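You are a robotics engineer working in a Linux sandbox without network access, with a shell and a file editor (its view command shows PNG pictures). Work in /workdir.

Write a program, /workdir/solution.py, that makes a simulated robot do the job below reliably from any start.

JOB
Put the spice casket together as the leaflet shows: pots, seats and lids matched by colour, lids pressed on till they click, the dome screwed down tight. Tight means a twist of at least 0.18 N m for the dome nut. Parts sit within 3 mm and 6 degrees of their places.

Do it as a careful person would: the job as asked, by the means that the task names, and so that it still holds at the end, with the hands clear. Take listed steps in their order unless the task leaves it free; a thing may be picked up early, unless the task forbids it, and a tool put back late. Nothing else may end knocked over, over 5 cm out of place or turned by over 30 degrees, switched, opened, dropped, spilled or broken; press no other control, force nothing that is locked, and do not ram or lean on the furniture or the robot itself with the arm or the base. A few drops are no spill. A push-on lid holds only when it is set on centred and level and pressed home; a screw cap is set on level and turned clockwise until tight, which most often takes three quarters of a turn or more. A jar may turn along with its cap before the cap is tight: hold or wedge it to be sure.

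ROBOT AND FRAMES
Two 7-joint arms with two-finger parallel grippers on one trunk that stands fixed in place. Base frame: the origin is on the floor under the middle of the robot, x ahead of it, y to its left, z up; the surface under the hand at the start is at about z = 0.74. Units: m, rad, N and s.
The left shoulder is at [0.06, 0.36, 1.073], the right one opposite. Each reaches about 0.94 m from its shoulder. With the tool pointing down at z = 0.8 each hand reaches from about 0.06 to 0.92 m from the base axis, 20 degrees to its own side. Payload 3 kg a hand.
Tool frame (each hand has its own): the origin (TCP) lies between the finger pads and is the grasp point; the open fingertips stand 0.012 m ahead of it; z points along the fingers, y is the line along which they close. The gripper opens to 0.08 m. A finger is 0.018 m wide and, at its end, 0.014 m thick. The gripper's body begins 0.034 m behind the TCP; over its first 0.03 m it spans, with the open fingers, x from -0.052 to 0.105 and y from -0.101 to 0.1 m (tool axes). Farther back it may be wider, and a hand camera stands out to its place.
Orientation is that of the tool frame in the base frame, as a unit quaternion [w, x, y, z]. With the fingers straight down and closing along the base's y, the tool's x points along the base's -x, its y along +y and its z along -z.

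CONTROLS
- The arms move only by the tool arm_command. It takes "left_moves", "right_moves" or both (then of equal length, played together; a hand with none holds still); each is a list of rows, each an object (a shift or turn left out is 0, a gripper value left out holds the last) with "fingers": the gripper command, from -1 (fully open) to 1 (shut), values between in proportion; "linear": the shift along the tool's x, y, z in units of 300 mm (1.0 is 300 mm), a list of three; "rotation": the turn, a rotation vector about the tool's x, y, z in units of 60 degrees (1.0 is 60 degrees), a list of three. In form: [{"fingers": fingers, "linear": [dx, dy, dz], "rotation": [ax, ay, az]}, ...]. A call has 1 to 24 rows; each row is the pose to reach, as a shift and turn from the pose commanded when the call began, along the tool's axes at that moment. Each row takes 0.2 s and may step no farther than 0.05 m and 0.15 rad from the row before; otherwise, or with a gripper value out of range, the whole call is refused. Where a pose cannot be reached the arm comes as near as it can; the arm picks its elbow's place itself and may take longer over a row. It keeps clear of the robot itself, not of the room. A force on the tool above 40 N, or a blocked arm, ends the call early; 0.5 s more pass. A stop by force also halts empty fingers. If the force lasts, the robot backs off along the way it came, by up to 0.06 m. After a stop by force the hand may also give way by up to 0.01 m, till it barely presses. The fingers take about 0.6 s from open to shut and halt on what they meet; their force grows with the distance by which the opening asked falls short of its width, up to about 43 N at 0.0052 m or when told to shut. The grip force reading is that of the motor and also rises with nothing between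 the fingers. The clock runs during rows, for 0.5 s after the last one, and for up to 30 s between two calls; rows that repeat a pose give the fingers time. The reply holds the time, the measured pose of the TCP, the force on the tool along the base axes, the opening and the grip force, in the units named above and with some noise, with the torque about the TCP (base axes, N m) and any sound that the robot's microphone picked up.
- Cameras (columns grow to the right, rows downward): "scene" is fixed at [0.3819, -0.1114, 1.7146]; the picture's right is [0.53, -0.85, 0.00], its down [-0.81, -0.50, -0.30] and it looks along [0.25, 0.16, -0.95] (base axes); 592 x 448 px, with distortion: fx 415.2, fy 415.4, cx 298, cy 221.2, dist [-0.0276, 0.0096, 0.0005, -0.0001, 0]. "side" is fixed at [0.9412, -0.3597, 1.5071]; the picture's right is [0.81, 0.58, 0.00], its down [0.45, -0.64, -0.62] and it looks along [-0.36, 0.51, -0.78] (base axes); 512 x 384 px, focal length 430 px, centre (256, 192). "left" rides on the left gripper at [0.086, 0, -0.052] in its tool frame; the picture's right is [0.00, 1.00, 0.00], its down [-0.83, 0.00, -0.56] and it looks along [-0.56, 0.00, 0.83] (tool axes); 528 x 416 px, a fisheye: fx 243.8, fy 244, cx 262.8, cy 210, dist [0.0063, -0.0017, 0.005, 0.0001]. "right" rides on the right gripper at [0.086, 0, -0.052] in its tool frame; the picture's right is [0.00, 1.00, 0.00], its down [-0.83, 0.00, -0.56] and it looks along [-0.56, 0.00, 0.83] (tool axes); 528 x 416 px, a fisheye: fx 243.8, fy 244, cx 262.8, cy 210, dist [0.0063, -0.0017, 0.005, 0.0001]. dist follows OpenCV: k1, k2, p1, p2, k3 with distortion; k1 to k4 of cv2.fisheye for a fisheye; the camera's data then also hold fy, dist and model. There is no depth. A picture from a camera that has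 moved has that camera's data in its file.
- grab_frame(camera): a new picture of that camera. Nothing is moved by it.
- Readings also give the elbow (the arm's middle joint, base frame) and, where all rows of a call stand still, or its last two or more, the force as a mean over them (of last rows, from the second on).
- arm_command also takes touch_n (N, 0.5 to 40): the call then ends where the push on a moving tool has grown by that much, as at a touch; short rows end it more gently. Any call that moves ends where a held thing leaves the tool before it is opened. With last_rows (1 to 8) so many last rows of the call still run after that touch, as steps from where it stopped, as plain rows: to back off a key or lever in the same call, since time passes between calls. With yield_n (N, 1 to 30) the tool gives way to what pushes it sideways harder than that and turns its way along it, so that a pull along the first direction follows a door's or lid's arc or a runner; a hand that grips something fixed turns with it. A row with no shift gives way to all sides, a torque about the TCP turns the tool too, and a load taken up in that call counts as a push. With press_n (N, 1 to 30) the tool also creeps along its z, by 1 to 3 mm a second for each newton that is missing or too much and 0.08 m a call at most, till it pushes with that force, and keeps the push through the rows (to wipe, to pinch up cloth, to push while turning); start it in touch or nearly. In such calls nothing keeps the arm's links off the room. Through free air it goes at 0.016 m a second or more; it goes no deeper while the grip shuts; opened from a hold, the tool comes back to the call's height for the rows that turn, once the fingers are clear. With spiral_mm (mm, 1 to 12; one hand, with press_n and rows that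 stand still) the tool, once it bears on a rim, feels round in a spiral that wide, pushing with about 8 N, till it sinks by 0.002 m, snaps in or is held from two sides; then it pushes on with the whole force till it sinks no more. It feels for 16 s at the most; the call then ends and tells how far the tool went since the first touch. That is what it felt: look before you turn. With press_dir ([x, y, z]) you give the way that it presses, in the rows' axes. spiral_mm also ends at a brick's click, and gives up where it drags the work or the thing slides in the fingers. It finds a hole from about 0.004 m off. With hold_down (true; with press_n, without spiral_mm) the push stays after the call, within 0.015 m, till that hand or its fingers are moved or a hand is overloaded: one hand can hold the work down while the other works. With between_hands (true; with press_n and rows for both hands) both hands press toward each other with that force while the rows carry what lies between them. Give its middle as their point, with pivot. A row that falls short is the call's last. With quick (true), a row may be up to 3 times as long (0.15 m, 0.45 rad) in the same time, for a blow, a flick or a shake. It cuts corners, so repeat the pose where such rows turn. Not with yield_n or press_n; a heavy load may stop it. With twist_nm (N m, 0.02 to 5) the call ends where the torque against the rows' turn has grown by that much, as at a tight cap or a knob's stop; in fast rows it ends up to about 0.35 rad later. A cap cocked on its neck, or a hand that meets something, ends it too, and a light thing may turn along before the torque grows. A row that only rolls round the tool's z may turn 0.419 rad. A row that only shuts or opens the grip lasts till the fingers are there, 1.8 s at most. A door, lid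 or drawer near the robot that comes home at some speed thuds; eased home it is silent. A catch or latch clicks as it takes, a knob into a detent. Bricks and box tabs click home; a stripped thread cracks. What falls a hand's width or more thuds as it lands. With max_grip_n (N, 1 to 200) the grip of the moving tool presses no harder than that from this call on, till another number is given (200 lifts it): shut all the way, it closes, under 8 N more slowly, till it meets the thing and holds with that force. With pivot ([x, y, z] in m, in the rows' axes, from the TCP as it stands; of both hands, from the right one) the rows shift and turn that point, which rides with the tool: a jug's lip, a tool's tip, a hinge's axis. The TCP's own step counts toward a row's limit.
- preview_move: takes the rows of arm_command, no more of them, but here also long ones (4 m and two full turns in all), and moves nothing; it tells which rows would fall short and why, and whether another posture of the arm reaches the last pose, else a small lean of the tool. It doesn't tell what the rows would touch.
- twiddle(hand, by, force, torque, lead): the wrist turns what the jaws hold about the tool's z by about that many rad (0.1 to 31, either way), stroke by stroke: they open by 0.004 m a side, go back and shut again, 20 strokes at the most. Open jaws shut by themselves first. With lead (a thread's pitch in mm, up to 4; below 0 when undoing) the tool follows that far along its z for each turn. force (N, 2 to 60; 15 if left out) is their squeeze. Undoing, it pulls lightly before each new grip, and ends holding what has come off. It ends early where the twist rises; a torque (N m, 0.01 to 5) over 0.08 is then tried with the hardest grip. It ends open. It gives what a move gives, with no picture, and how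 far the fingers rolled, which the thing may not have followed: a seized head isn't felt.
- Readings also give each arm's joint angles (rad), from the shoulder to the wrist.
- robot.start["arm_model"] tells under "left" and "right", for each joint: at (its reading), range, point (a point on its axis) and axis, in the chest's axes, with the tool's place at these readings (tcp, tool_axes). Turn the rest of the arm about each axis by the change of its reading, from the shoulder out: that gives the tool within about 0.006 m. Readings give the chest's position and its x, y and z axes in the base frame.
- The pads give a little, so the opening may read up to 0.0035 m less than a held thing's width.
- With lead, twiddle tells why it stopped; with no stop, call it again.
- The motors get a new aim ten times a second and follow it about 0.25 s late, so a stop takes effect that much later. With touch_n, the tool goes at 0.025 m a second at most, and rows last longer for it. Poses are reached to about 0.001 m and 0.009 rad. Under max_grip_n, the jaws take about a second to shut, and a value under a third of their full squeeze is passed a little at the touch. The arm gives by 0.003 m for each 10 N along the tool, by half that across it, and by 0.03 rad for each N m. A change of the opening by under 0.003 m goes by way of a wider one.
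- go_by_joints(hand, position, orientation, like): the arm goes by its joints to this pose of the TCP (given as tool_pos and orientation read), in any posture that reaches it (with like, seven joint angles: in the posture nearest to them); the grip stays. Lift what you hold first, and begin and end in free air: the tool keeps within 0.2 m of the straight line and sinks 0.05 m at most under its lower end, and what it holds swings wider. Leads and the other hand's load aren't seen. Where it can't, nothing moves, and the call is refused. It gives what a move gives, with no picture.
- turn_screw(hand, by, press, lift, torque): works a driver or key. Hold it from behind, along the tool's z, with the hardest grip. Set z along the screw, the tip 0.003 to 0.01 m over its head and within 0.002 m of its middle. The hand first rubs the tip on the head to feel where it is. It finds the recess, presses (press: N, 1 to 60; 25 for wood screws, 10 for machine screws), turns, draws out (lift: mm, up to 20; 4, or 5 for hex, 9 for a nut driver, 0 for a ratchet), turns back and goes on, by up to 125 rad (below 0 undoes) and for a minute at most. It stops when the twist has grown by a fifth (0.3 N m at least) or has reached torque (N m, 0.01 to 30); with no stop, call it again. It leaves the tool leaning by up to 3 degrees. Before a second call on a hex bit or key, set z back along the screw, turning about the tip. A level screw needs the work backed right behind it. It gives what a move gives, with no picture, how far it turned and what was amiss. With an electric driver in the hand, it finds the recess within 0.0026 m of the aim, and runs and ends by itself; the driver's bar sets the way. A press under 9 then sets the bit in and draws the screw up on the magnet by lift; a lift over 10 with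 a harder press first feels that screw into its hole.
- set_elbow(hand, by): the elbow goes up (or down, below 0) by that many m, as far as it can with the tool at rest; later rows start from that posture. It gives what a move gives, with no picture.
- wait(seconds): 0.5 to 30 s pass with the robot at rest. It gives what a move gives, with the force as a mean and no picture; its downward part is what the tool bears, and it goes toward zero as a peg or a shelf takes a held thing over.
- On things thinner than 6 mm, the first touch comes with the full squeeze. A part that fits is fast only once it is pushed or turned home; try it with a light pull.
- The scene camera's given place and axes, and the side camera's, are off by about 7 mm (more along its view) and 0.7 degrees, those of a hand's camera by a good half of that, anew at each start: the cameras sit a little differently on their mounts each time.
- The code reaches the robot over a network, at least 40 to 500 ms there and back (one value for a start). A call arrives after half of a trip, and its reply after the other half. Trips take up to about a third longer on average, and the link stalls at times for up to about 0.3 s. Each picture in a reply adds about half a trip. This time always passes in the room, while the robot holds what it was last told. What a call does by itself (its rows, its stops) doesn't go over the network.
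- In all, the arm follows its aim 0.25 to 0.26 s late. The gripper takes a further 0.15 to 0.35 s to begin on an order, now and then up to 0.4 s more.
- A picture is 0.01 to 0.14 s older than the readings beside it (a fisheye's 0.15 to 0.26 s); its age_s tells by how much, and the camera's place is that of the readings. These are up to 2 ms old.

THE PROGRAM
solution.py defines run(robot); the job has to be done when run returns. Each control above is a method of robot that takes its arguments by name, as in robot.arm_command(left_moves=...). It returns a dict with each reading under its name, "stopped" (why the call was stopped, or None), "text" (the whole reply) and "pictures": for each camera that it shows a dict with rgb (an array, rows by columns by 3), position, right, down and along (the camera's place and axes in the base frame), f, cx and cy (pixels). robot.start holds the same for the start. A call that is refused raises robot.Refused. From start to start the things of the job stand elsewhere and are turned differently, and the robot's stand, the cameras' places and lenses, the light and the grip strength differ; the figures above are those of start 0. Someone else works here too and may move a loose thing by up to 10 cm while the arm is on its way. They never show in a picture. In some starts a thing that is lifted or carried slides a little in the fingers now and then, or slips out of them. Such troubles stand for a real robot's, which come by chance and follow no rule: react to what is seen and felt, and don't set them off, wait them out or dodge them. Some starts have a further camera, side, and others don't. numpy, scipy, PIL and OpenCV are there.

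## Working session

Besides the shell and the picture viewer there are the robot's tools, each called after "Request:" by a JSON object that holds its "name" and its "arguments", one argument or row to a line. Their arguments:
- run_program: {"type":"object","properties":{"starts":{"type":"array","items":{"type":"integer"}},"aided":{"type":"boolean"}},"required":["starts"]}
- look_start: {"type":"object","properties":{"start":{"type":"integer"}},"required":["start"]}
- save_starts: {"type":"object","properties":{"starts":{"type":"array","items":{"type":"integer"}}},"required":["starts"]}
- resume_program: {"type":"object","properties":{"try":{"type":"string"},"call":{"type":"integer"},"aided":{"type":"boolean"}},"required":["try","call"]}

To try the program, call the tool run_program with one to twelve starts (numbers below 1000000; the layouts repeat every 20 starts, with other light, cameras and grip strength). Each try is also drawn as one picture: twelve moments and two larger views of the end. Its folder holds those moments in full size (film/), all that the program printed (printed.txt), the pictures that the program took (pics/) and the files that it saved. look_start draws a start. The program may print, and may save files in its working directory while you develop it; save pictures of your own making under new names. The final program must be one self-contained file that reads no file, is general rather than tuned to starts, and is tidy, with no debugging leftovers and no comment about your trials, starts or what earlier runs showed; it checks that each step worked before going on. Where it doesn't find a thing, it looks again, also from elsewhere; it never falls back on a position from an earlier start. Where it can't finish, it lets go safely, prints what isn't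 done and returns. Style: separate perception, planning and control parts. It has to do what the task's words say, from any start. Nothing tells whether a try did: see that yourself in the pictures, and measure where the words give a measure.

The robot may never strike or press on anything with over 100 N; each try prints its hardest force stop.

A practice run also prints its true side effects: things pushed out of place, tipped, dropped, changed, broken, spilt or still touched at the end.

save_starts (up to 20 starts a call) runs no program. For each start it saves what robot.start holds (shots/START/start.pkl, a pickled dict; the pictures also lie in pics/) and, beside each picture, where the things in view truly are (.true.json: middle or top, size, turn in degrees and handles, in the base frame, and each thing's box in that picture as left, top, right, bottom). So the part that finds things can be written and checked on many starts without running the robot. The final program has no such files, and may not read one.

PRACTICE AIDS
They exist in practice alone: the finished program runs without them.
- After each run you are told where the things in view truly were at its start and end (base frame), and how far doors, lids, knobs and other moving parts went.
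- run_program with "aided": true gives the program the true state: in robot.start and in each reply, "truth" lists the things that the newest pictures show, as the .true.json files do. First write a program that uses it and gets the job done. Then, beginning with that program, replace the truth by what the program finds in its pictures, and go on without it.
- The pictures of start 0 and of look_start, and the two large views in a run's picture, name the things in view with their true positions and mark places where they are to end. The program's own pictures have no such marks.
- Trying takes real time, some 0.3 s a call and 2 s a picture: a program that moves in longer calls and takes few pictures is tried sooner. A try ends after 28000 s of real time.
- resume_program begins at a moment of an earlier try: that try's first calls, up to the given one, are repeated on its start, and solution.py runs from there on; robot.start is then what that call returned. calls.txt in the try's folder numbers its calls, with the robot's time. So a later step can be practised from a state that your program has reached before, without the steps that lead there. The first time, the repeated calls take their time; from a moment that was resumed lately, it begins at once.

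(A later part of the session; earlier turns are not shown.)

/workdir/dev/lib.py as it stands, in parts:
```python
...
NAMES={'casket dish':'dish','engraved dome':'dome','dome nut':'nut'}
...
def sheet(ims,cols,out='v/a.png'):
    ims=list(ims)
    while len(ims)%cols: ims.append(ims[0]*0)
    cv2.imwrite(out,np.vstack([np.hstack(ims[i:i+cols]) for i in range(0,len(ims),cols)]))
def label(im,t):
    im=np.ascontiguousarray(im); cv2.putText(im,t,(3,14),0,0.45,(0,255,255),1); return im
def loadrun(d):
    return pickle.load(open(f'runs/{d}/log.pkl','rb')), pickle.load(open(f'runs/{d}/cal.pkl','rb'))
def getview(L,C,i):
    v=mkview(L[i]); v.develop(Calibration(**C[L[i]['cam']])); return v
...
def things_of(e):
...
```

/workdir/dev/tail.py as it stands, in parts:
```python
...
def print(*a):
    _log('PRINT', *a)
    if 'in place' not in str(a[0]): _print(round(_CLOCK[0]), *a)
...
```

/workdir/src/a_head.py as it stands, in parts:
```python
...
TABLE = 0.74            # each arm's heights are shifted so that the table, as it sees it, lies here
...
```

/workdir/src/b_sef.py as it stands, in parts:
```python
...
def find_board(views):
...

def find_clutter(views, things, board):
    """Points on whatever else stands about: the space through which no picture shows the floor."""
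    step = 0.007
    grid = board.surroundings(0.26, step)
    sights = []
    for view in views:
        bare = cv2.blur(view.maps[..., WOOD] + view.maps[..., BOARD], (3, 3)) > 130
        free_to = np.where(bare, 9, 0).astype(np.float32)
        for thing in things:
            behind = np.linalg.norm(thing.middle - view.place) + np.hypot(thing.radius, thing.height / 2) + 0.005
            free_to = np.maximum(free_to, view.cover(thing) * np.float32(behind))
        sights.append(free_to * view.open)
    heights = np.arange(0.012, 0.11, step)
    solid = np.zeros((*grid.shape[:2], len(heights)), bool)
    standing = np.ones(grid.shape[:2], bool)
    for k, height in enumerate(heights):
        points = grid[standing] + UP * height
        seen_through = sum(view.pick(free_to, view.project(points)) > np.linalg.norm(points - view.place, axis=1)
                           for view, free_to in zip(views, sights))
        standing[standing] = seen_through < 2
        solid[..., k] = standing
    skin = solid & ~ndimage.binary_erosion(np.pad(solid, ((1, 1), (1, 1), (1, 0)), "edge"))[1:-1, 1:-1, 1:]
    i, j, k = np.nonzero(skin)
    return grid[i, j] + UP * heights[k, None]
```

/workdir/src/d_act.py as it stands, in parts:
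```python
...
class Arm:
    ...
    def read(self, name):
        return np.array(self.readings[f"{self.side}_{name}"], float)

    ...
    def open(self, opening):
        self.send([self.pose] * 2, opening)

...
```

```bash
cd /workdir && cat dev/tail.py; cat dev/lib.py; cat mk.sh
```

```text
# ---- development harness (not part of the final program)
import pickle, time, traceback
np.set_printoptions(suppress=True, linewidth=250, precision=1)
_LOG = open('log.txt', 'w'); _VIEWS = []; _TRUTH = {}; _CLOCK = [0]; _T0 = time.process_time()
_N = {'casket dish': 'dish', 'engraved dome': 'dome', 'dome nut': 'nut'}
for _c in COLOURS: _N[_c + ' spice pot'] = _c + ' pot'; _N[_c + ' pot lid'] = _c + ' lid'
def _log(*a): _LOG.write(f'{_CLOCK[0]:6.1f} ' + ' '.join(str(x) for x in a) + '\n'); _LOG.flush()
_print = print
def print(*a):
    _log('PRINT', *a)
    if 'in place' not in str(a[0]): _print(round(_CLOCK[0]), *a)
class _Spy:
    def __init__(s, r): s.r = r; s.start = r.start; s.Refused = r.Refused; s.n = 0; s.last = r.start
    def __getattr__(s, name):
        def call(**k):
            r = getattr(s.r, name)(**k); s.n += 1; _CLOCK[0] = r.get('clock', _CLOCK[0])
            for t in r.get('truth') or []:
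                if t['name'] in _N: _TRUTH[_N[t['name']]] = dict(t, when=s.n)
            if 'clock' in r and 'left_tool_pos' in r: s.last = r
            side = 'left' if 'left_moves' in k else 'right'
            extra = ' / '.join(l for l in r['text'].split('\n') if not l.startswith(('clock', 'left_', 'right_', 'chest', 'left joints', 'right joints', 'stops so far', 'stopped in')))
            if name == 'arm_command':
                if r['stopped']: extra += ' STOP ' + r['stopped'].split('): ')[-1][:60]
                rows = k[side + '_moves']
                _log(f'  #{s.n} {side[0]} {len(rows)}r', np.array(rows[-1]['linear']) * 300, (np.array(rows[-1]['rotation']) * 60).round().astype(int), {a: round(float(b), 2) for a, b in k.items() if 'moves' not in a and a != 'press_dir'} or '', '->', np.array(r[side + '_tool_pos']) * 1000, 'F', r[side + '_force'], 'Tz', r[side + '_ft_torque'][2], 'w', round(r[side + '_width'] * 1000, 1), r[side + '_grasp_force'], 'q', np.array(r[side + '_joint angles'])[[2, 4, 5, 6]], extra)
            elif name == 'grab_frame':
                _VIEWS.append(dict(cam=k['camera'], tag='cal' if _JOB[0].planner is None else 'work', n=s.n, pic=r['pictures'][k['camera']], truth=r.get('truth'), read={a: b for a, b in s.last.items() if a not in ('truth', 'pictures', 'text')}))
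                _log(f'  #{s.n} picture {len(_VIEWS) - 1}')
            elif name == 'go_by_joints': _log(f'  #{s.n} UNWIND', k['hand'], r[k['hand'] + '_joint angles'])
            elif name == 'twiddle': _log(f'  #{s.n} twiddle', k, np.array(r[k['hand'] + '_tool_pos']) * 1000, extra[:300])
            elif 'would fall short' in extra or 'heard' in extra: _log(f'  #{s.n}', name, extra[:300])
            if _CLOCK[0] > _MAXCLOCK or len(_VIEWS) > _MAXPICS: raise KeyboardInterrupt
            return r
        return call
def _desc(t):
    s = f'{t.name} {t.middle * 1000} tilt {np.degrees(t.tilt):.1f} sup {t.support:.2f}'
    if t.name in _TRUTH: T = _TRUTH[t.name]; s += f" | err {(t.middle - T['centre']) * 1000} true tilt {T['tilt']} (#{T['when']})"
    return s
def _wrap(cls, name, after=None, before=None):
    old = getattr(cls, name)
    def new(self, *a, **k):
        state = before(self, *a, **k) if before else None
        r = old(self, *a, **k)
        if after: after(self, r, state, *a, **k)
        return r
    setattr(cls, name, new)
def _observed(s, r, old, views, closely=None):
    for n, t in s.loose.items():
        if old.get(n) is not t: _log('SEE', _desc(t))
    if s.missing(): _log('MISSING', s.missing())
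_wrap(Scene, 'observe', _observed, lambda s, *a, **k: dict(s.loose))
_wrap(Scene, 'regard_grip', lambda s, r, st, v, g: _log('GRIP', _desc(s.held), 'moved', (r.middle - g.middle) * 1000, np.degrees(rotvec(r.axes @ g.axes.T)), 'foot', r.foot * 1000, 'pitch', round(np.degrees(np.arctan2(r.axis[0], -r.axis[2])), 1)))
_wrap(Scene, 'regard_fitted', lambda s, r, st, n, v: _log('FITTED', _desc(r), 'off home', (r.foot - s.home_of(n).foot) * 1000))
_wrap(Assembler, 'take', None, lambda s, c: _log('TAKE', c.grip.name, c.side, f'cost {c.cost:.1f} direct {c.direct} pitch {pitch_of(c.grip):.2f} z', c.pose.axes[:, 2] * 10, f'cpu {time.process_time() - _T0:.0f}'))
_wrap(Assembler, 'height_over', lambda s, r, st, h: _log(f'HEIGHT {r * 1000:.1f}'))
_wrap(Scene, 'track', lambda s, r, st, n, a, b: _log('TRACK', r * 1000, _desc(s.loose[n])))
_wrap(Assembler, 'set_aside', None, lambda s: _log('ASIDE'))
def _preset(s, r, st, board):
    if _PRESET:
        c = lambda n: np.array(_TRUTH[n]['centre']) - _TRUTH['dish']['centre']
        s.fitted = [n for n in POTS + LIDS if n in _TRUTH and abs(np.hypot(*c(n)[:2]) - 0.04) < 0.002 and abs(c(n)[2] + (0.031 if 'pot' in n else 0.006)) < 0.0015]
        if np.linalg.norm(c('dome')) < 0.004: s.fitted = POTS + LIDS + ['dome']
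        _log('PRESET', s.fitted)
_wrap(Scene, '__init__', _preset)
_JOB = [None]; _RNG = [None]
#OPTS
_follow = Arm.follow; _DROPPED = {}
def _follow_dropping(self, poses, opening=None):
    job = _JOB[0]; g = job.grip
    if g and len(poses) >= 5 and _DROPPED.get(g.name, 0) < 1 and _RNG[0].random() < _DROP.get(g.kind, 0):
        _DROPPED[g.name] = _DROPPED.get(g.name, 0) + 1
        k = _RNG[0].integers(max(int(len(poses) * _DROPFROM) - 2, 0), len(poses) - 1)
        if k > 16: _follow(self, poses[:k - 8]); poses = poses[k - 8:]; k = 8
        rows = self._rows((poses + [poses[-1]] * 3)[:k + 4])
        for r in rows[self.side + '_moves'][k:]: r['fingers'] = 1 - 2 * (g.span + 0.02) / 0.08
        self._note(self.robot.arm_command(**rows)); _log('DROP', g.name)
        raise Trouble('dropped on purpose ' + g.name)
    return _follow(self, poses, opening)
Arm.follow = _follow_dropping
_lower = Assembler.lower_in
def _lower_off(self, goal, home):
    off = _OFFSET * heading(_RNG[0].random() * 7); _log('LOWER', self.grip.name, 'offset', off * 1000)
    return _lower(self, Pose(goal.place + off, goal.axes), home)
Assembler.lower_in = _lower_off
def run(robot):
    _RNG[0] = np.random.default_rng(int(np.asarray(robot.start['pictures']['left']['rgb']).sum()))
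    _JOB[0] = job = Assembler(_Spy(robot))
    try: job.run()
    except (Exception, KeyboardInterrupt): _log(traceback.format_exc()); _print(traceback.format_exc()[-700:])
    _print('fitted', len(job.scene.fitted) if job.scene else None, 'clock', _CLOCK[0], 'cpu', round(time.process_time() - _T0))
    pickle.dump(_VIEWS, open('log.pkl', 'wb'))
    pickle.dump({s: a.calibration and vars(a.calibration) for s, a in job.arms.items()}, open('cal.pkl', 'wb'))
import sys,pickle,glob,time,os
exec(''.join(open(f).read() for f in sorted(glob.glob('/workdir/src/[abc]*.py'))))
np.set_printoptions(suppress=True,linewidth=220,precision=2)
def qmat(q): return Rotation.from_quat([q[1],q[2],q[3],q[0]]).as_matrix()
NAMES={'casket dish':'dish','engraved dome':'dome','dome nut':'nut'}
for c in COLOURS: NAMES[c+' spice pot']=c+' pot'; NAMES[c+' pot lid']=c+' lid'
def mkview(e):
    r=e['read']; s=e['cam']; return View(e['pic'],Pose(np.array(r[s+'_tool_pos']),qmat(r[s+'_orientation'])),r[s+'_width'],r['clock'])
def load(s,path=None):
    L=pickle.load(open(path,'rb')) if path else pickle.load(open(f'data/{s}.pkl','rb'))[0]
    L=[e for e in L if e['cam'] in('left','right')]; V=[mkview(e) for e in L]; f=f'data/cal{s}.pk'
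    if not os.path.exists(f):
        pickle.dump({side:vars(calibrate([v for v,e in zip(V,L) if e['cam']==side and (e['tag']=='cal' or e['tag'].startswith(('hover','above')))])) for side in set(e['cam'] for e in L)},open(f,'wb'))
    C=pickle.load(open(f,'rb'))
    for v,e in zip(V,L): v.develop(Calibration(**C[e['cam']])); v.side=e['cam']
    return L,V
def truth(L):
    T={}
    for e in L[::-1]:
        for t in e['truth']:
            if t['name'] in NAMES:
                th=Thing(NAMES[t['name']]); th.foot=np.array(t['centre'])-UP*th.height/2; th.true_tilt=t['tilt']; th.true_mid=np.array(t['centre'])
                if t['tilt']<2: th.foot[2]=t['foot_top_z'][0]
                if th.kind=='dish': th.axes=turn(UP*np.radians(t['yaw']+45))
                T[th.name]=th
    return T
STARTS=sorted(int(f[5:-4]) for f in glob.glob('data/*.pkl'))
PAL=np.array([(60,120,170),(160,130,100),(0,200,255),(0,0,255),(0,200,0),(255,60,0),(255,255,255),(90,90,90),(0,0,0)],float)
def classpic(v):
    m=v.maps/255.; m[...,GREY]*=1-m[...,WHITE]; im=np.clip(m@PAL,0,255).astype(np.uint8); im[~v.open]//=3; im[~v.open,2]+=60; return im[::-1,::-1]
def overlay(th,v,others=(),size=200,k=None):
    others=[o for o in others if o.name!=th.name]
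    c=v.project(th.middle); R=1.25*np.hypot(th.radius,th.height/2)/np.linalg.norm(th.middle-v.place)*244; k=k or size/2/R
    M=np.array([[-k,0,size/2+k*c[0]],[0,-k,size/2+k*c[1]]]); im=cv2.warpAffine(np.ascontiguousarray(v.rgb[...,::-1]),M,(size,size),flags=cv2.INTER_CUBIC)
    im=np.clip(im*1.4,0,255).astype(np.uint8)
    P,N,s,cl=match_edges(th,v,others,2.5)
    for p,n,a,b in zip(P,N,s,cl):
        u=M@np.r_[v.project(p),1]; w=M@np.r_[v.project(p+n/(n@n)*a),1]
        if b>0.3: cv2.line(im,tuple((u*16).astype(int)),tuple((w*16).astype(int)),(255,0,255),1,cv2.LINE_AA,4)
        cv2.circle(im,tuple((u*16).astype(int)),14,(255,255,0) if b>0.3 else (0,0,255),-1,cv2.LINE_AA,4)
    return im
def sheet(ims,cols,out='v/a.png'):
    ims=list(ims)
    while len(ims)%cols: ims.append(ims[0]*0)
    cv2.imwrite(out,np.vstack([np.hstack(ims[i:i+cols]) for i in range(0,len(ims),cols)]))
def label(im,t):
    im=np.ascontiguousarray(im); cv2.putText(im,t,(3,14),0,0.45,(0,255,255),1); return im
def loadrun(d):
    return pickle.load(open(f'runs/{d}/log.pkl','rb')), pickle.load(open(f'runs/{d}/cal.pkl','rb'))
def getview(L,C,i):
    v=mkview(L[i]); v.develop(Calibration(**C[L[i]['cam']])); return v
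def crop(v,p,R,size=200):
    c=v.project(np.array(p)); r=R/np.linalg.norm(p-v.place)*244; k=size/2/r
    M=np.array([[-k,0,size/2+k*c[0]],[0,-k,size/2+k*c[1]]]); im=cv2.warpAffine(np.ascontiguousarray(v.rgb[...,::-1]),M,(size,size),flags=cv2.INTER_CUBIC)
    return np.clip(im*1.4,0,255).astype(np.uint8)
def things_of(e):
    o={}
    for t in e['truth']:
        if t['name'] in NAMES:
            th=Thing(NAMES[t['name']]); th.foot=np.array([*t['centre'][:2],t['foot_top_z'][0]]); th.true_tilt=t['tilt']; th.true_mid=np.array(t['centre']); th.true_yaw=t['yaw']
            if th.kind=='dish': th.axes=turn(UP*np.radians(t['yaw']+45))
            o[th.name]=th
    return o
#!/bin/bash
cd /workdir
if [ "$1" = final ]; then cat src/*.py > solution.py; else cat src/*.py dev/tail.py | sed "s/^#OPTS/_PRESET = 0; _DROP = {}; _DROPFROM = 0; _OFFSET = 0; _MAXCLOCK = 2500; _MAXPICS = 170; $1/" > solution.py; fi
python -m py_compile solution.py && wc -l solution.py; rm -rf __pycache__
```

```bash
cd /workdir && awk '$1>615 && $1<712' runs/024_start109/log.txt | cut -c1-260; ls runs/024_start109 | head -20
```

```text
 615.7   #329 picture 68
 619.1   #331 l 10r [ 54.4 -10.  -96.7] [-2 48 18]  -> [625.7 294.9 980.8] F [0.4, 0.7, 0.0] Tz 0.0 w 80.0 0.1 q [ 0.4 -0.8  0.7 -1.4] 
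 620.3   #333 picture 69
 620.3 MISSING ['nut']
 620.3 PRINT not found: nut
 632.6   #335 picture 70
 632.6 MISSING ['nut']
 641.0   #337 l 18r [-116.4   24.4   23.6] [  26  -20 -101]  -> [591.7 206.7 903.7] F [0.1, -0.2, 0.8] Tz -0.02 w 80.0 0.0 q [ 0.4 -0.1  0.7 -0. ] 
 642.2   #339 picture 71
 646.3   #341 l 13r [-20.  -25.4  -0.7] [  0   0 -75]  -> [601.1 176.6 904.2] F [0.1, 0.0, 0.5] Tz -0.07 w 80.0 0.0 q [ 0.2 -0.1  0.7  1.3] 
 647.5   #343 picture 72
 653.9   #345 l 24r [-25.4 -15.1   0. ] [  0   0 158]  -> [627.7 187.2 903.2] F [0.7, 0.7, 0.5] Tz 0.0 w 80.0 0.0 q [ 0.6 -0.3  0.8 -1.3] 
 657.2   #346 l 13r [ 9.9 13.1 -1.3] [ 0  0 82]  -> [643.3 193.4 904.7] F [0.4, 0.1, -0.2] Tz 0.02 w 80.0 0.1 q [ 0.8 -0.6  0.8 -2.6] 
 658.4   #348 picture 73
 658.4 MISSING ['nut']
 673.6   #350 l 24r [-112.2  -53.1  -43.3] [   0    0 -156]  -> [539.5 259.2 948.5] F [0.2, 0.6, 0.7] Tz -0.01 w 80.0 0.1 q [ 0.6 -0.   0.7 -0.3] 
 678.2   #351 l 19r [ 98.3   1.9 -29.1] [   0    0 -122]  -> [455.8 313.5 976.7] F [-0.1, 0.3, -0.2] Tz -0.02 w 80.0 0.0 q [0.7 0.3 0.8 1.4] 
 679.4   #353 picture 74
 683.2   #355 l 12r [  -1.  -326.5   -1.9] [0 0 7]  -> [783.5 313.2 974.1] F [-0.7, -0.1, 0.4] Tz 0.0 w 80.0 0.0 q [ 0.6 -0.5  1.2  1.7] 
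 684.4   #357 picture 75
 684.4 MISSING ['nut']
 699.3   #359 l 16r [ -42.  -120.7  114.4] [ 14 -13  89]  -> [910.3 339.7 876.6] F [-4.5, 1.0, 1.9] Tz 0.04 w 80.0 0.0 q [ 0.8 -0.8  0.9  0.1]  STOP the force on the tool passed its limit at 40 N (the readings
 699.3 PRINT the left arm was stopped: stopped in row 16 (left hand): the force on the tool passed its limit at 40 N (the readings are from after the stop); the commanded pose is now the measured one
 700.4   #360 l 2r [0. 0. 0.] [0 0 0]  -> [910.3 339.7 876.6] F [-4.0, -0.5, 1.7] Tz -0.03 w 80.0 0.1 q [ 0.7 -0.8  0.9  0.1] 
 701.8   #361 l 3r [-15.2  -1.2 -47.6] [0 0 0]  -> [910.2 339.1 925.3] F [0.2, 0.6, -1.4] Tz -0.01 w 80.0 0.0 q [ 0.8 -0.7  1.   0.1] 
 703.0   #363 picture 76
 703.0 MISSING ['nut']
cal.pkl
calls.txt
film
film.png
log.pkl
log.txt
pics
printed.txt
solution.py
```

```bash
cd /workdir && awk '$1>290 && $1<412' runs/024_start99/log.txt | cut -c1-200 | grep -v MISSING
```

```text
 291.8   #173 r 15r [-2.3 -5.8 31.4] [-12   0  87]  -> [543.4 172.3 814.9] F [-0.3, -1.0, -0.1] Tz -0.01 w 40.8 0.0 q [ 0.4 -0.2  0.8  0.9] 
 293.0   #175 picture 40
 293.0 SEE nut [534.1 183.8 751.5] tilt 138.0 sup 0.81 | err [-2.9  2.8 -0.5] true tilt 137 (#175)
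 297.3   #177 picture 41
 297.3 TRACK [0. 0. 0.] nut [534.1 183.8 751.5] tilt 138.0 sup 0.81 | err [-2.9  2.8 -0.5] true tilt 137 (#177)
 297.3 ROUGH
 297.3 TAKE nut left cost 4.2 direct False pitch -2.66 z [  0.   0. -10.] cpu 94
 305.9   #179 r 24r [ 129.7 -641.6 -338.7] [ 8 -7 -4]  -> [ 398.  -500.8 1078.6] F [0.3, -0.1, 0.6] Tz 0.0 w 80.2 0.0 q [-0.  -0.   1.1 -0.4] 
 309.8   #181 l 14r [-131.2 -307.5  241.5] [ 0  0 67]  -> [529.7 190.3 839. ] F [-0.2, 0.1, -0.1] Tz 0.01 w 79.8 0.1 q [ 0.2 -0.1  0.5 -0.8] 
 311.0   #183 picture 42
 315.0   #185 l 12r [-8.9 -0.6 30.3] [  0   0 -68]  -> [534.  184.5 809.1] F [-0.5, 0.6, 0.2] Tz -0.01 w 42.9 0.1 q [-0.   0.   0.4  0.3] 
 316.2   #187 picture 43
 316.2 SEE nut [538.6 180.3 751.1] tilt 138.0 sup 0.75 | err [ 1.6 -0.7 -0.9] true tilt 137 (#187)
 320.5   #189 picture 44
 320.5 TRACK [0. 0. 0.] nut [538.6 180.3 751.1] tilt 138.0 sup 0.75 | err [ 1.6 -0.7 -0.9] true tilt 137 (#189)
 320.5 ROUGH
 320.5 TAKE nut left cost 4.6 direct False pitch 2.43 z [  0.   0. -10.] cpu 98
 326.5   #191 l 12r [ -0.9 -13.1 -29.8] [  0   0 -67]  -> [533.3 171.9 838.9] F [0.3, 0.5, -0.4] Tz 0.0 w 79.9 0.2 q [-0.2  0.2  0.5  1.4] 
 327.7   #193 picture 45
 331.8   #195 l 12r [-9.7  0.2 30.4] [ 0  0 67]  -> [537.6 180.4 808.7] F [0.1, 0.3, 0.2] Tz 0.01 w 42.0 0.1 q [-0.   0.   0.4  0.3] 
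 333.0   #197 picture 46
 333.0 SEE nut [538.2 181.1 751.1] tilt 138.0 sup 0.77 | err [ 1.2  0.1 -0.9] true tilt 137 (#197)
 337.8   #199 picture 47
 337.8 TRACK [0. 0. 0.] nut [538.2 181.1 751.1] tilt 138.0 sup 0.77 | err [ 1.2  0.1 -0.9] true tilt 137 (#199)
 339.6   #200 l 3r [ 0.4  2.7 27.4] [2 1 2]  -> [536.5 183.7 782.4] F [0.1, -0.1, -1.3] Tz -0.02 w 42.0 0.1 q [0.  0.1 0.4 0.2] 
 340.7   #201 l 2r [-0.7 -0.6  0.9] [0 0 0]  -> [537.6 182.9 781.4] F [0.1, 0.9, -0.3] Tz 0.0 w 42.0 0.1 q [0.  0.1 0.4 0.2] 
 342.9   #202 l 6r [ 0.5  0.  27.9] [0 0 0] {'touch_n': 5.0} -> [536.2 182.2 753.9] F [-1.0, -0.3, 0.7] Tz 0.01 w 42.0 0.0 q [0.  0.1 0.3 0.2]  STOP the force on the tool changed by as much as was ask
 342.9 PRINT the hand met something beside the nut
 344.4   #203 l 2r [0. 0. 0.] [0 0 0]  -> [536.3 182.  754. ] F [0.1, 0.5, 2.6] Tz 0.04 w 55.2 0.2 q [0.  0.1 0.3 0.2] 
 345.6   #204 l 3r [  0.7  -2.  -50. ] [0 0 0]  -> [538.5 181.8 803.4] F [0.5, 0.1, 1.0] Tz 0.02 w 54.9 0.0 q [0.  0.1 0.4 0.2] 
 346.8   #206 picture 48
 346.8 ROUGH
 346.8 TAKE nut left cost 4.6 direct False pitch 2.45 z [  0.   0. -10.] cpu 104
 353.0   #208 l 13r [  4.1 -11.2 -35.2] [ -2  -2 -70]  -> [533.7 171.4 839.4] F [0.9, 0.1, 0.1] Tz 0.01 w 80.0 0.0 q [-0.2  0.1  0.5  1.5] 
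 354.2   #210 picture 49
 358.5   #212 l 12r [-10.7   1.1  30.7] [ 0  0 67]  -> [537.  180.8 808.4] F [-0.7, -0.9, 0.4] Tz 0.02 w 42.8 0.0 q [-0.   0.   0.4  0.3] 
 359.7   #214 picture 50
 359.7 SEE nut [538.4 183.4 751.1] tilt 138.0 sup 0.76 | err [ 1.4  2.4 -0.9] true tilt 137 (#214)
 364.3   #216 picture 51
 364.3 TRACK [0. 0. 0.] nut [538.4 183.4 751.1] tilt 138.0 sup 0.76 | err [ 1.4  2.4 -0.9] true tilt 137 (#216)
 364.3 ROUGH
 364.3 TAKE nut left cost 4.6 direct False pitch 2.44 z [  0.   0. -10.] cpu 109
 370.6   #218 l 12r [  2.3  11.6 -30.5] [ 0  0 67]  -> [534.5 193.9 839.9] F [1.0, -0.1, -0.4] Tz -0.02 w 80.1 0.0 q [ 0.2 -0.1  0.5 -0.7] 
 371.8   #220 picture 52
 375.9   #222 l 12r [-11.3  -2.2  31.4] [  0   0 -67]  -> [536.4 182.3 807.7] F [0.8, -0.2, -0.5] Tz -0.04 w 43.1 0.0 q [0.  0.  0.4 0.4] 
 377.2   #224 picture 53
 377.2 SEE nut [538.4 180.9 751.5] tilt 138.0 sup 0.78 | err [ 1.4 -0.1 -0.5] true tilt 137 (#224)
 381.2   #226 picture 54
 381.2 TRACK [0. 0. 0.] nut [538.4 180.9 751.5] tilt 138.0 sup 0.78 | err [ 1.4 -0.1 -0.5] true tilt 137 (#226)
 381.2 ROUGH
 381.2 TAKE nut left cost 4.6 direct False pitch 2.46 z [  0.   0. -10.] cpu 113
 387.4   #228 l 12r [  1.8 -10.5 -31.5] [  0   0 -67]  -> [533.8 171.5 838.7] F [-0.2, 1.3, -0.3] Tz 0.0 w 80.2 0.1 q [-0.2  0.1  0.5  1.5] 
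 388.6   #230 picture 55
 392.7   #232 l 12r [-10.6   1.1  29.8] [ 0  0 67]  -> [537.8 182.4 809.1] F [-0.5, -0.3, 0.0] Tz 0.0 w 43.2 0.1 q [0.  0.  0.4 0.4] 
 393.9   #234 picture 56
 393.9 SEE nut [538.4 183.7 751.1] tilt 138.0 sup 0.77 | err [ 1.4  2.7 -0.9] true tilt 137 (#234)
 397.7   #236 picture 57
 397.7 TRACK [0. 0. 0.] nut [538.4 183.7 751.1] tilt 138.0 sup 0.77 | err [ 1.4  2.7 -0.9] true tilt 137 (#236)
 397.7 ROUGH
 397.7 TAKE nut left cost 4.6 direct False pitch 2.44 z [  0.   0. -10.] cpu 117
 403.5   #238 l 12r [  3.1  10.2 -29.9] [ 0  0 68]  -> [534.5 192.  839.2] F [-0.4, -0.7, 0.3] Tz 0.01 w 79.9 0.1 q [ 0.2 -0.1  0.5 -0.7] 
 404.7   #240 picture 58
 408.9   #242 l 12r [-9.3 -1.7 30.6] [  0   0 -67]  -> [537.5 182.9 808.5] F [-0.2, -0.8, -0.2] Tz 0.02 w 42.9 0.1 q [ 0.  -0.   0.4  0.4] 
 410.0   #244 picture 59
 410.0 SEE nut [533.8 182.2 756.5] tilt 48.0 sup 0.71 | err [-3.2  1.2  4.5] true tilt 137 (#244)
```

```bash
cd /workdir && cat > /tmp/p.py <<'E'
exec(open('/workdir/dev/lib.py').read())
L,C=loadrun('024_start109')
ims=[np.ascontiguousarray(np.asarray(L[i]['pic']['rgb'])[::-1,::-1,::-1]) for i in (74,75,76)]
ims.append(cv2.resize(cv2.imread(sorted(glob.glob('runs/024_start109/film/*'))[7]),(528,416)))
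sheet(ims,2)
for t in L[75]['truth']: print(t['name'],t['centre'],t.get('size'))
print(sorted(glob.glob('runs/024_start109/film/*')))
E
python /tmp/p.py
```

```text
casket dish [0.617, 0.197, 0.807] [0.154, 0.154, 0.11]
red spice pot [0.707, 0.063, 0.771] [0.044, 0.044, 0.038]
green spice pot [0.574, -0.086, 0.771] [0.044, 0.044, 0.038]
blue spice pot [0.547, 0.064, 0.771] [0.044, 0.044, 0.038]
white spice pot [0.694, -0.068, 0.771] [0.044, 0.044, 0.038]
engraved dome [0.629, 0.386, 0.796] [0.152, 0.152, 0.089]
red pot lid [0.565, -0.014, 0.763] [0.044, 0.044, 0.023]
green pot lid [0.627, 0.064, 0.763] [0.044, 0.044, 0.023]
blue pot lid [0.74, -0.153, 0.751] [0.044, 0.044, 0.023]
white pot lid [0.627, -0.012, 0.763] [0.044, 0.044, 0.023]
dome nut [0.571, -0.084, 0.77] [0.028, 0.028, 0.03]
casket leaflet [0.915, 0.171, 0.873] [0.42, 0.193, 0.265]
blue work board [0.628, 0.174, 0.746] [0.6, 0.24, 0.012]
brown carton left wall [0.415, -0.49, 0.748] None
brown carton left bottom flap [0.338, -0.49, 0.748] None
brown carton [0.415, -0.52, 0.742] [0.2, 0.091, 0.004]
['runs/024_start109/film/00_0s.png', 'runs/024_start109/film/01_36s.png', 'runs/024_start109/film/02_62s.png', 'runs/024_start109/film/03_127s.png', 'runs/024_start109/film/04_178s.png', 'runs/024_start109/film/05_227s.png', 'runs/024_start109/film/06_316s.png', 'runs/024_start109/film/07_398s.png', 'runs/024_start109/film/08_582s.png', 'runs/024_start109/film/09_802s.png', 'runs/024_start109/film/10_892s.png', 'runs/024_start109/film/11_1046s.png']
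```

View /workdir/v/a.png

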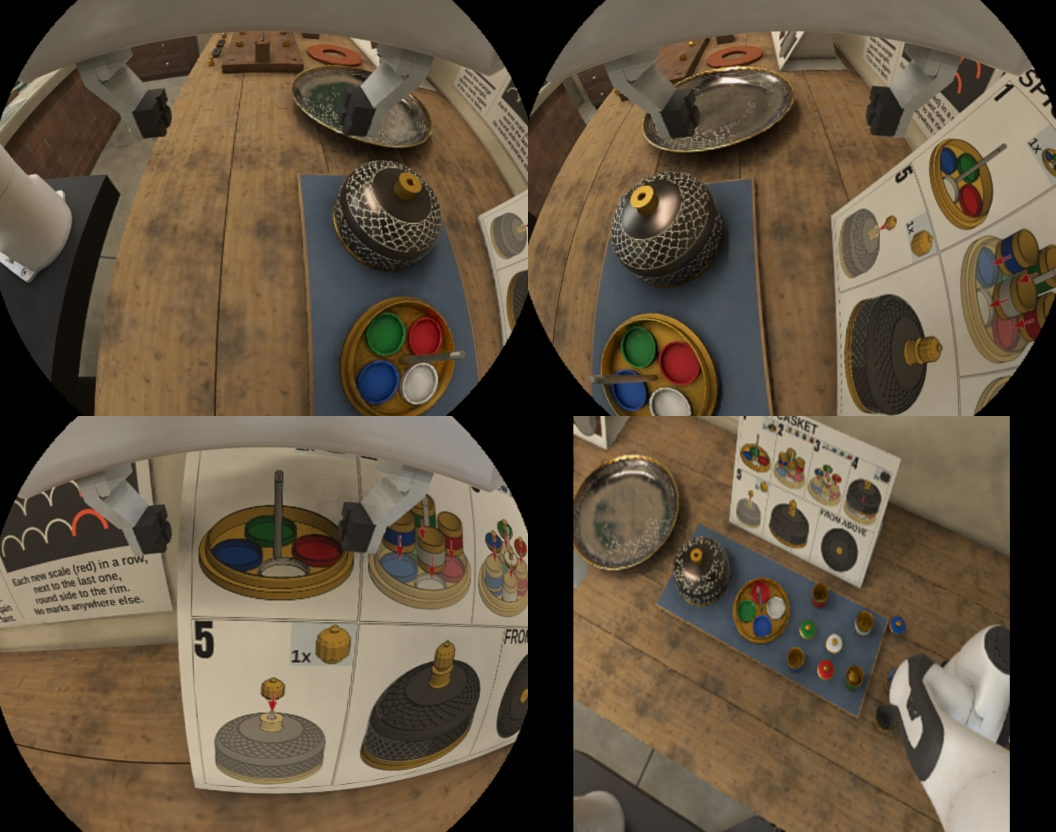

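```bash
cd /workdir && ls runs | sed 's/_start.*//' | sort | uniq -c | tail -n 12; cat > /tmp/p.py <<'E'
exec(open('/workdir/dev/lib.py').read())
import inspect
src=''.join(open(f).read() for f in sorted(glob.glob('/workdir/src/b_sef.py')))
exec(src.replace('np.arange(0.012, 0.11, step)','np.arange(0.012, 0.30, step)').replace('def find_clutter','def find_clutter2'))
ims=[]; out={}
for s in range(99,111):
    L,C=loadrun(f'021_start{s}')
    idx=[i for i,e in enumerate(L) if e['tag']=='cal']
    V=[getview(L,C,i) for i in idx]
    T={}
    for i in idx[::-1]:
        for n,t in things_of(L[i]).items(): T.setdefault(n,t)
    b=find_board(V); t0=time.time()
    P=find_clutter2(V,list(T.values()),b); 
    out[s]=(b,P)
    im=np.zeros((300,400,3),np.uint8)
    px=lambda p:(int(200-(p[1]-0.15)*300),int(300-(p[0]-0.15)*300))
    for p in P[np.argsort(P[:,2])]:
        h=p[2]-TABLE; c=(90,90,90) if h<0.06 else (0,200,0) if h<0.11 else (0,255,255) if h<0.2 else (0,0,255)
        cv2.circle(im,px(p),1,c,-1)
    cs=[b.centre+b.axes[:,0]*b.half[0]*a+b.axes[:,1]*b.half[1]*c for a,c in((1,1),(1,-1),(-1,-1),(-1,1))]
    cv2.polylines(im,[np.array([px(c) for c in cs])],True,(255,100,0))
    for i in idx:
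        for t in L[i]['truth']:
            if t['name'] not in NAMES and t.get('size') and 'board' not in t['name']:
                cv2.putText(im,t['name'][-7:]+' %.2f'%t['size'][2],px(t['centre']),0,0.33,(255,255,255),1)
    for sd in(1,-1): cv2.circle(im,px((0.4,0.5*sd)),4,(255,0,255),-1)
    ims.append(label(im,f'{s} {len(P)} {time.time()-t0:.1f}'))
sheet(ims,3)
E
OMP_NUM_THREADS=1 python /tmp/p.py
```

```text
      6 013
      6 014
      6 015
     12 016
     10 017
     10 018
      1 019
      1 020
     12 021
      1 022
      3 023
      4 024
```

View /workdir/v/a.png

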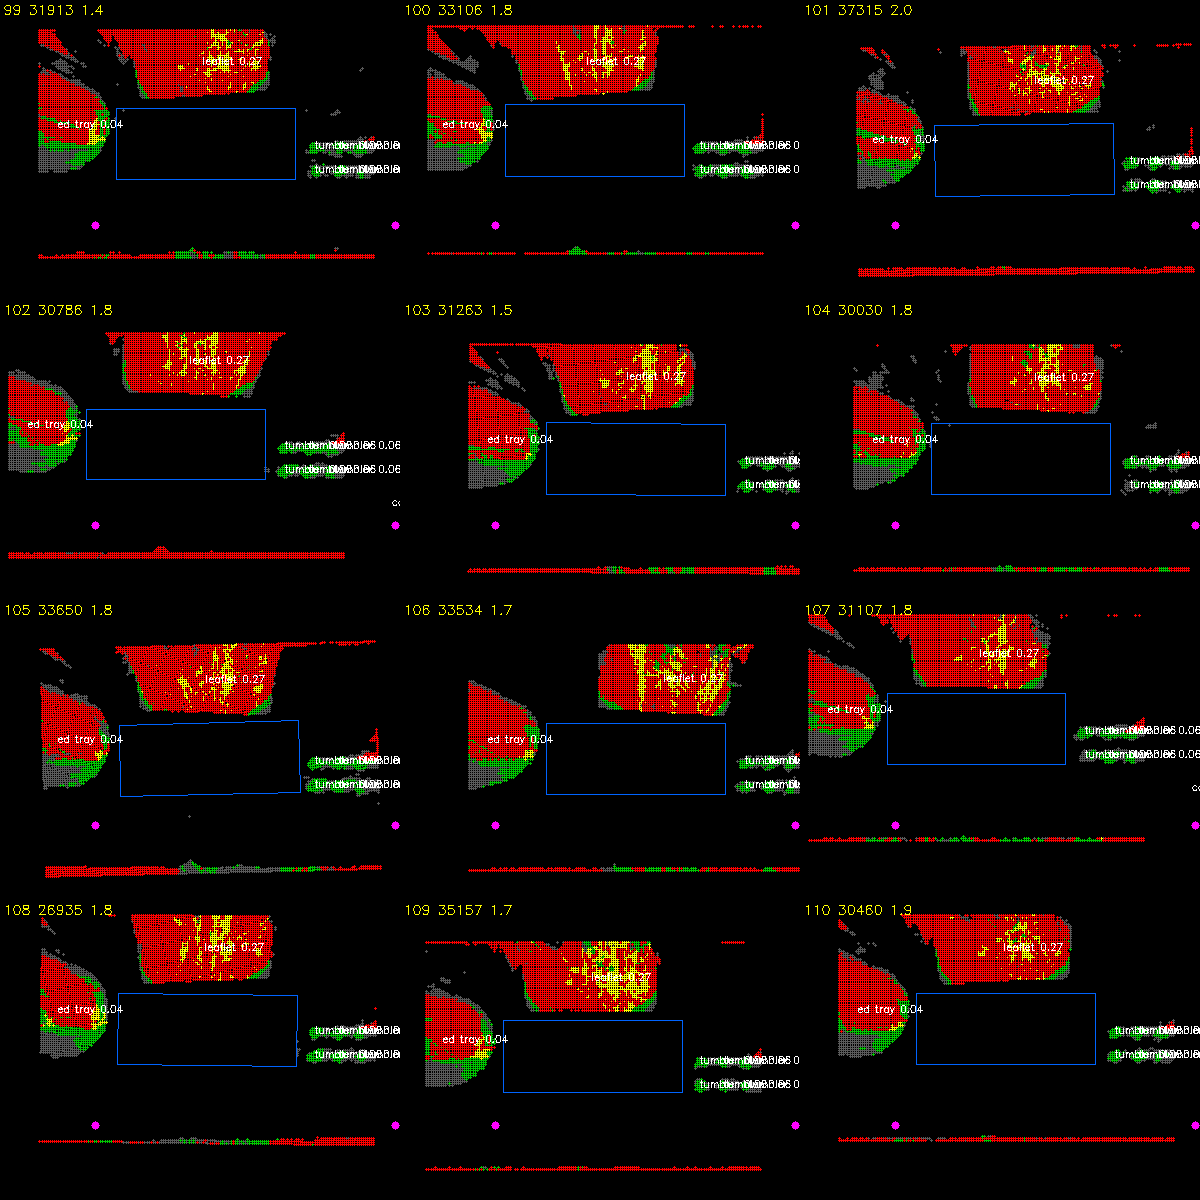

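```bash
cd /workdir && cat dev/sub.py; awk 'length>120{print FILENAME":"FNR": "length}' src/*.py; cat > /tmp/u.py <<'E'
import ast,glob,collections,re
src=''.join(open(f).read() for f in sorted(glob.glob('/workdir/src/*.py')))
t=ast.parse(src)
defs=set(); 
for n in ast.walk(t):
    if isinstance(n,(ast.FunctionDef,ast.ClassDef)): defs.add(n.name)
    if isinstance(n,ast.Name) and isinstance(n.ctx,ast.Store): defs.add(n.id)
    if isinstance(n,ast.Attribute) and isinstance(n.ctx,ast.Store): defs.add(n.attr)
    if isinstance(n,ast.alias): defs.add(n.asname or n.name)
loads=collections.Counter()
for n in ast.walk(t):
    if isinstance(n,ast.Name) and isinstance(n.ctx,ast.Load): loads[n.id]+=1
    if isinstance(n,ast.Attribute) and isinstance(n.ctx,ast.Load): loads[n.attr]+=1
print('never read:',sorted(d for d in defs if not loads[d]))
top={n.name for n in t.body if isinstance(n,(ast.FunctionDef,ast.ClassDef))}
for f in ast.walk(t):
    if isinstance(f,ast.FunctionDef):
        st={n.id for n in ast.walk(f) if isinstance(n,ast.Name) and isinstance(n.ctx,ast.Store)}|{a.arg for a in f.args.args}|{n.name for n in ast.walk(f) if isinstance(n,ast.FunctionDef) and n is not f}
        ld={n.id for n in ast.walk(f) if isinstance(n,ast.Name) and isinstance(n.ctx,ast.Load)}
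        if st-ld-{'_','self'}: print(f.name,'unused',st-ld-{'_','self'})
        if st&top: print(f.name,'shadows',st&top)
        if f.end_lineno-f.lineno>34: print(f.name,'long',f.end_lineno-f.lineno)
E
python /tmp/u.py
```

```text
def sub(p,*pairs):
    s=open(p).read()
    for a,b in pairs:
        assert s.count(a)==1,(p,a,s.count(a)); s=s.replace(a,b)
    open(p,'w').write(s)
def between(p,a,b):
    s=open(p).read(); i=s.index(a); return s[i:s.index(b,i)]
src/b_sef.py:90: 123
src/b_seg.py:93: 122
src/b_seg.py:171: 126
src/b_seg.py:173: 131
src/c_plan.py:21: 126
src/c_plan.py:77: 125
src/c_plan.py:324: 123
src/c_plan.py:383: 129
src/d_act.py:130: 121
never read: ['_', '__init__']
material_maps shadows {'near'}
match_features shadows {'likeness'}
cast shadows {'near'}
match_edges long 45
find_board unused {'count'}
find_board shadows {'patches'}
placings shadows {'near'}
viewpoint shadows {'apart'}
```

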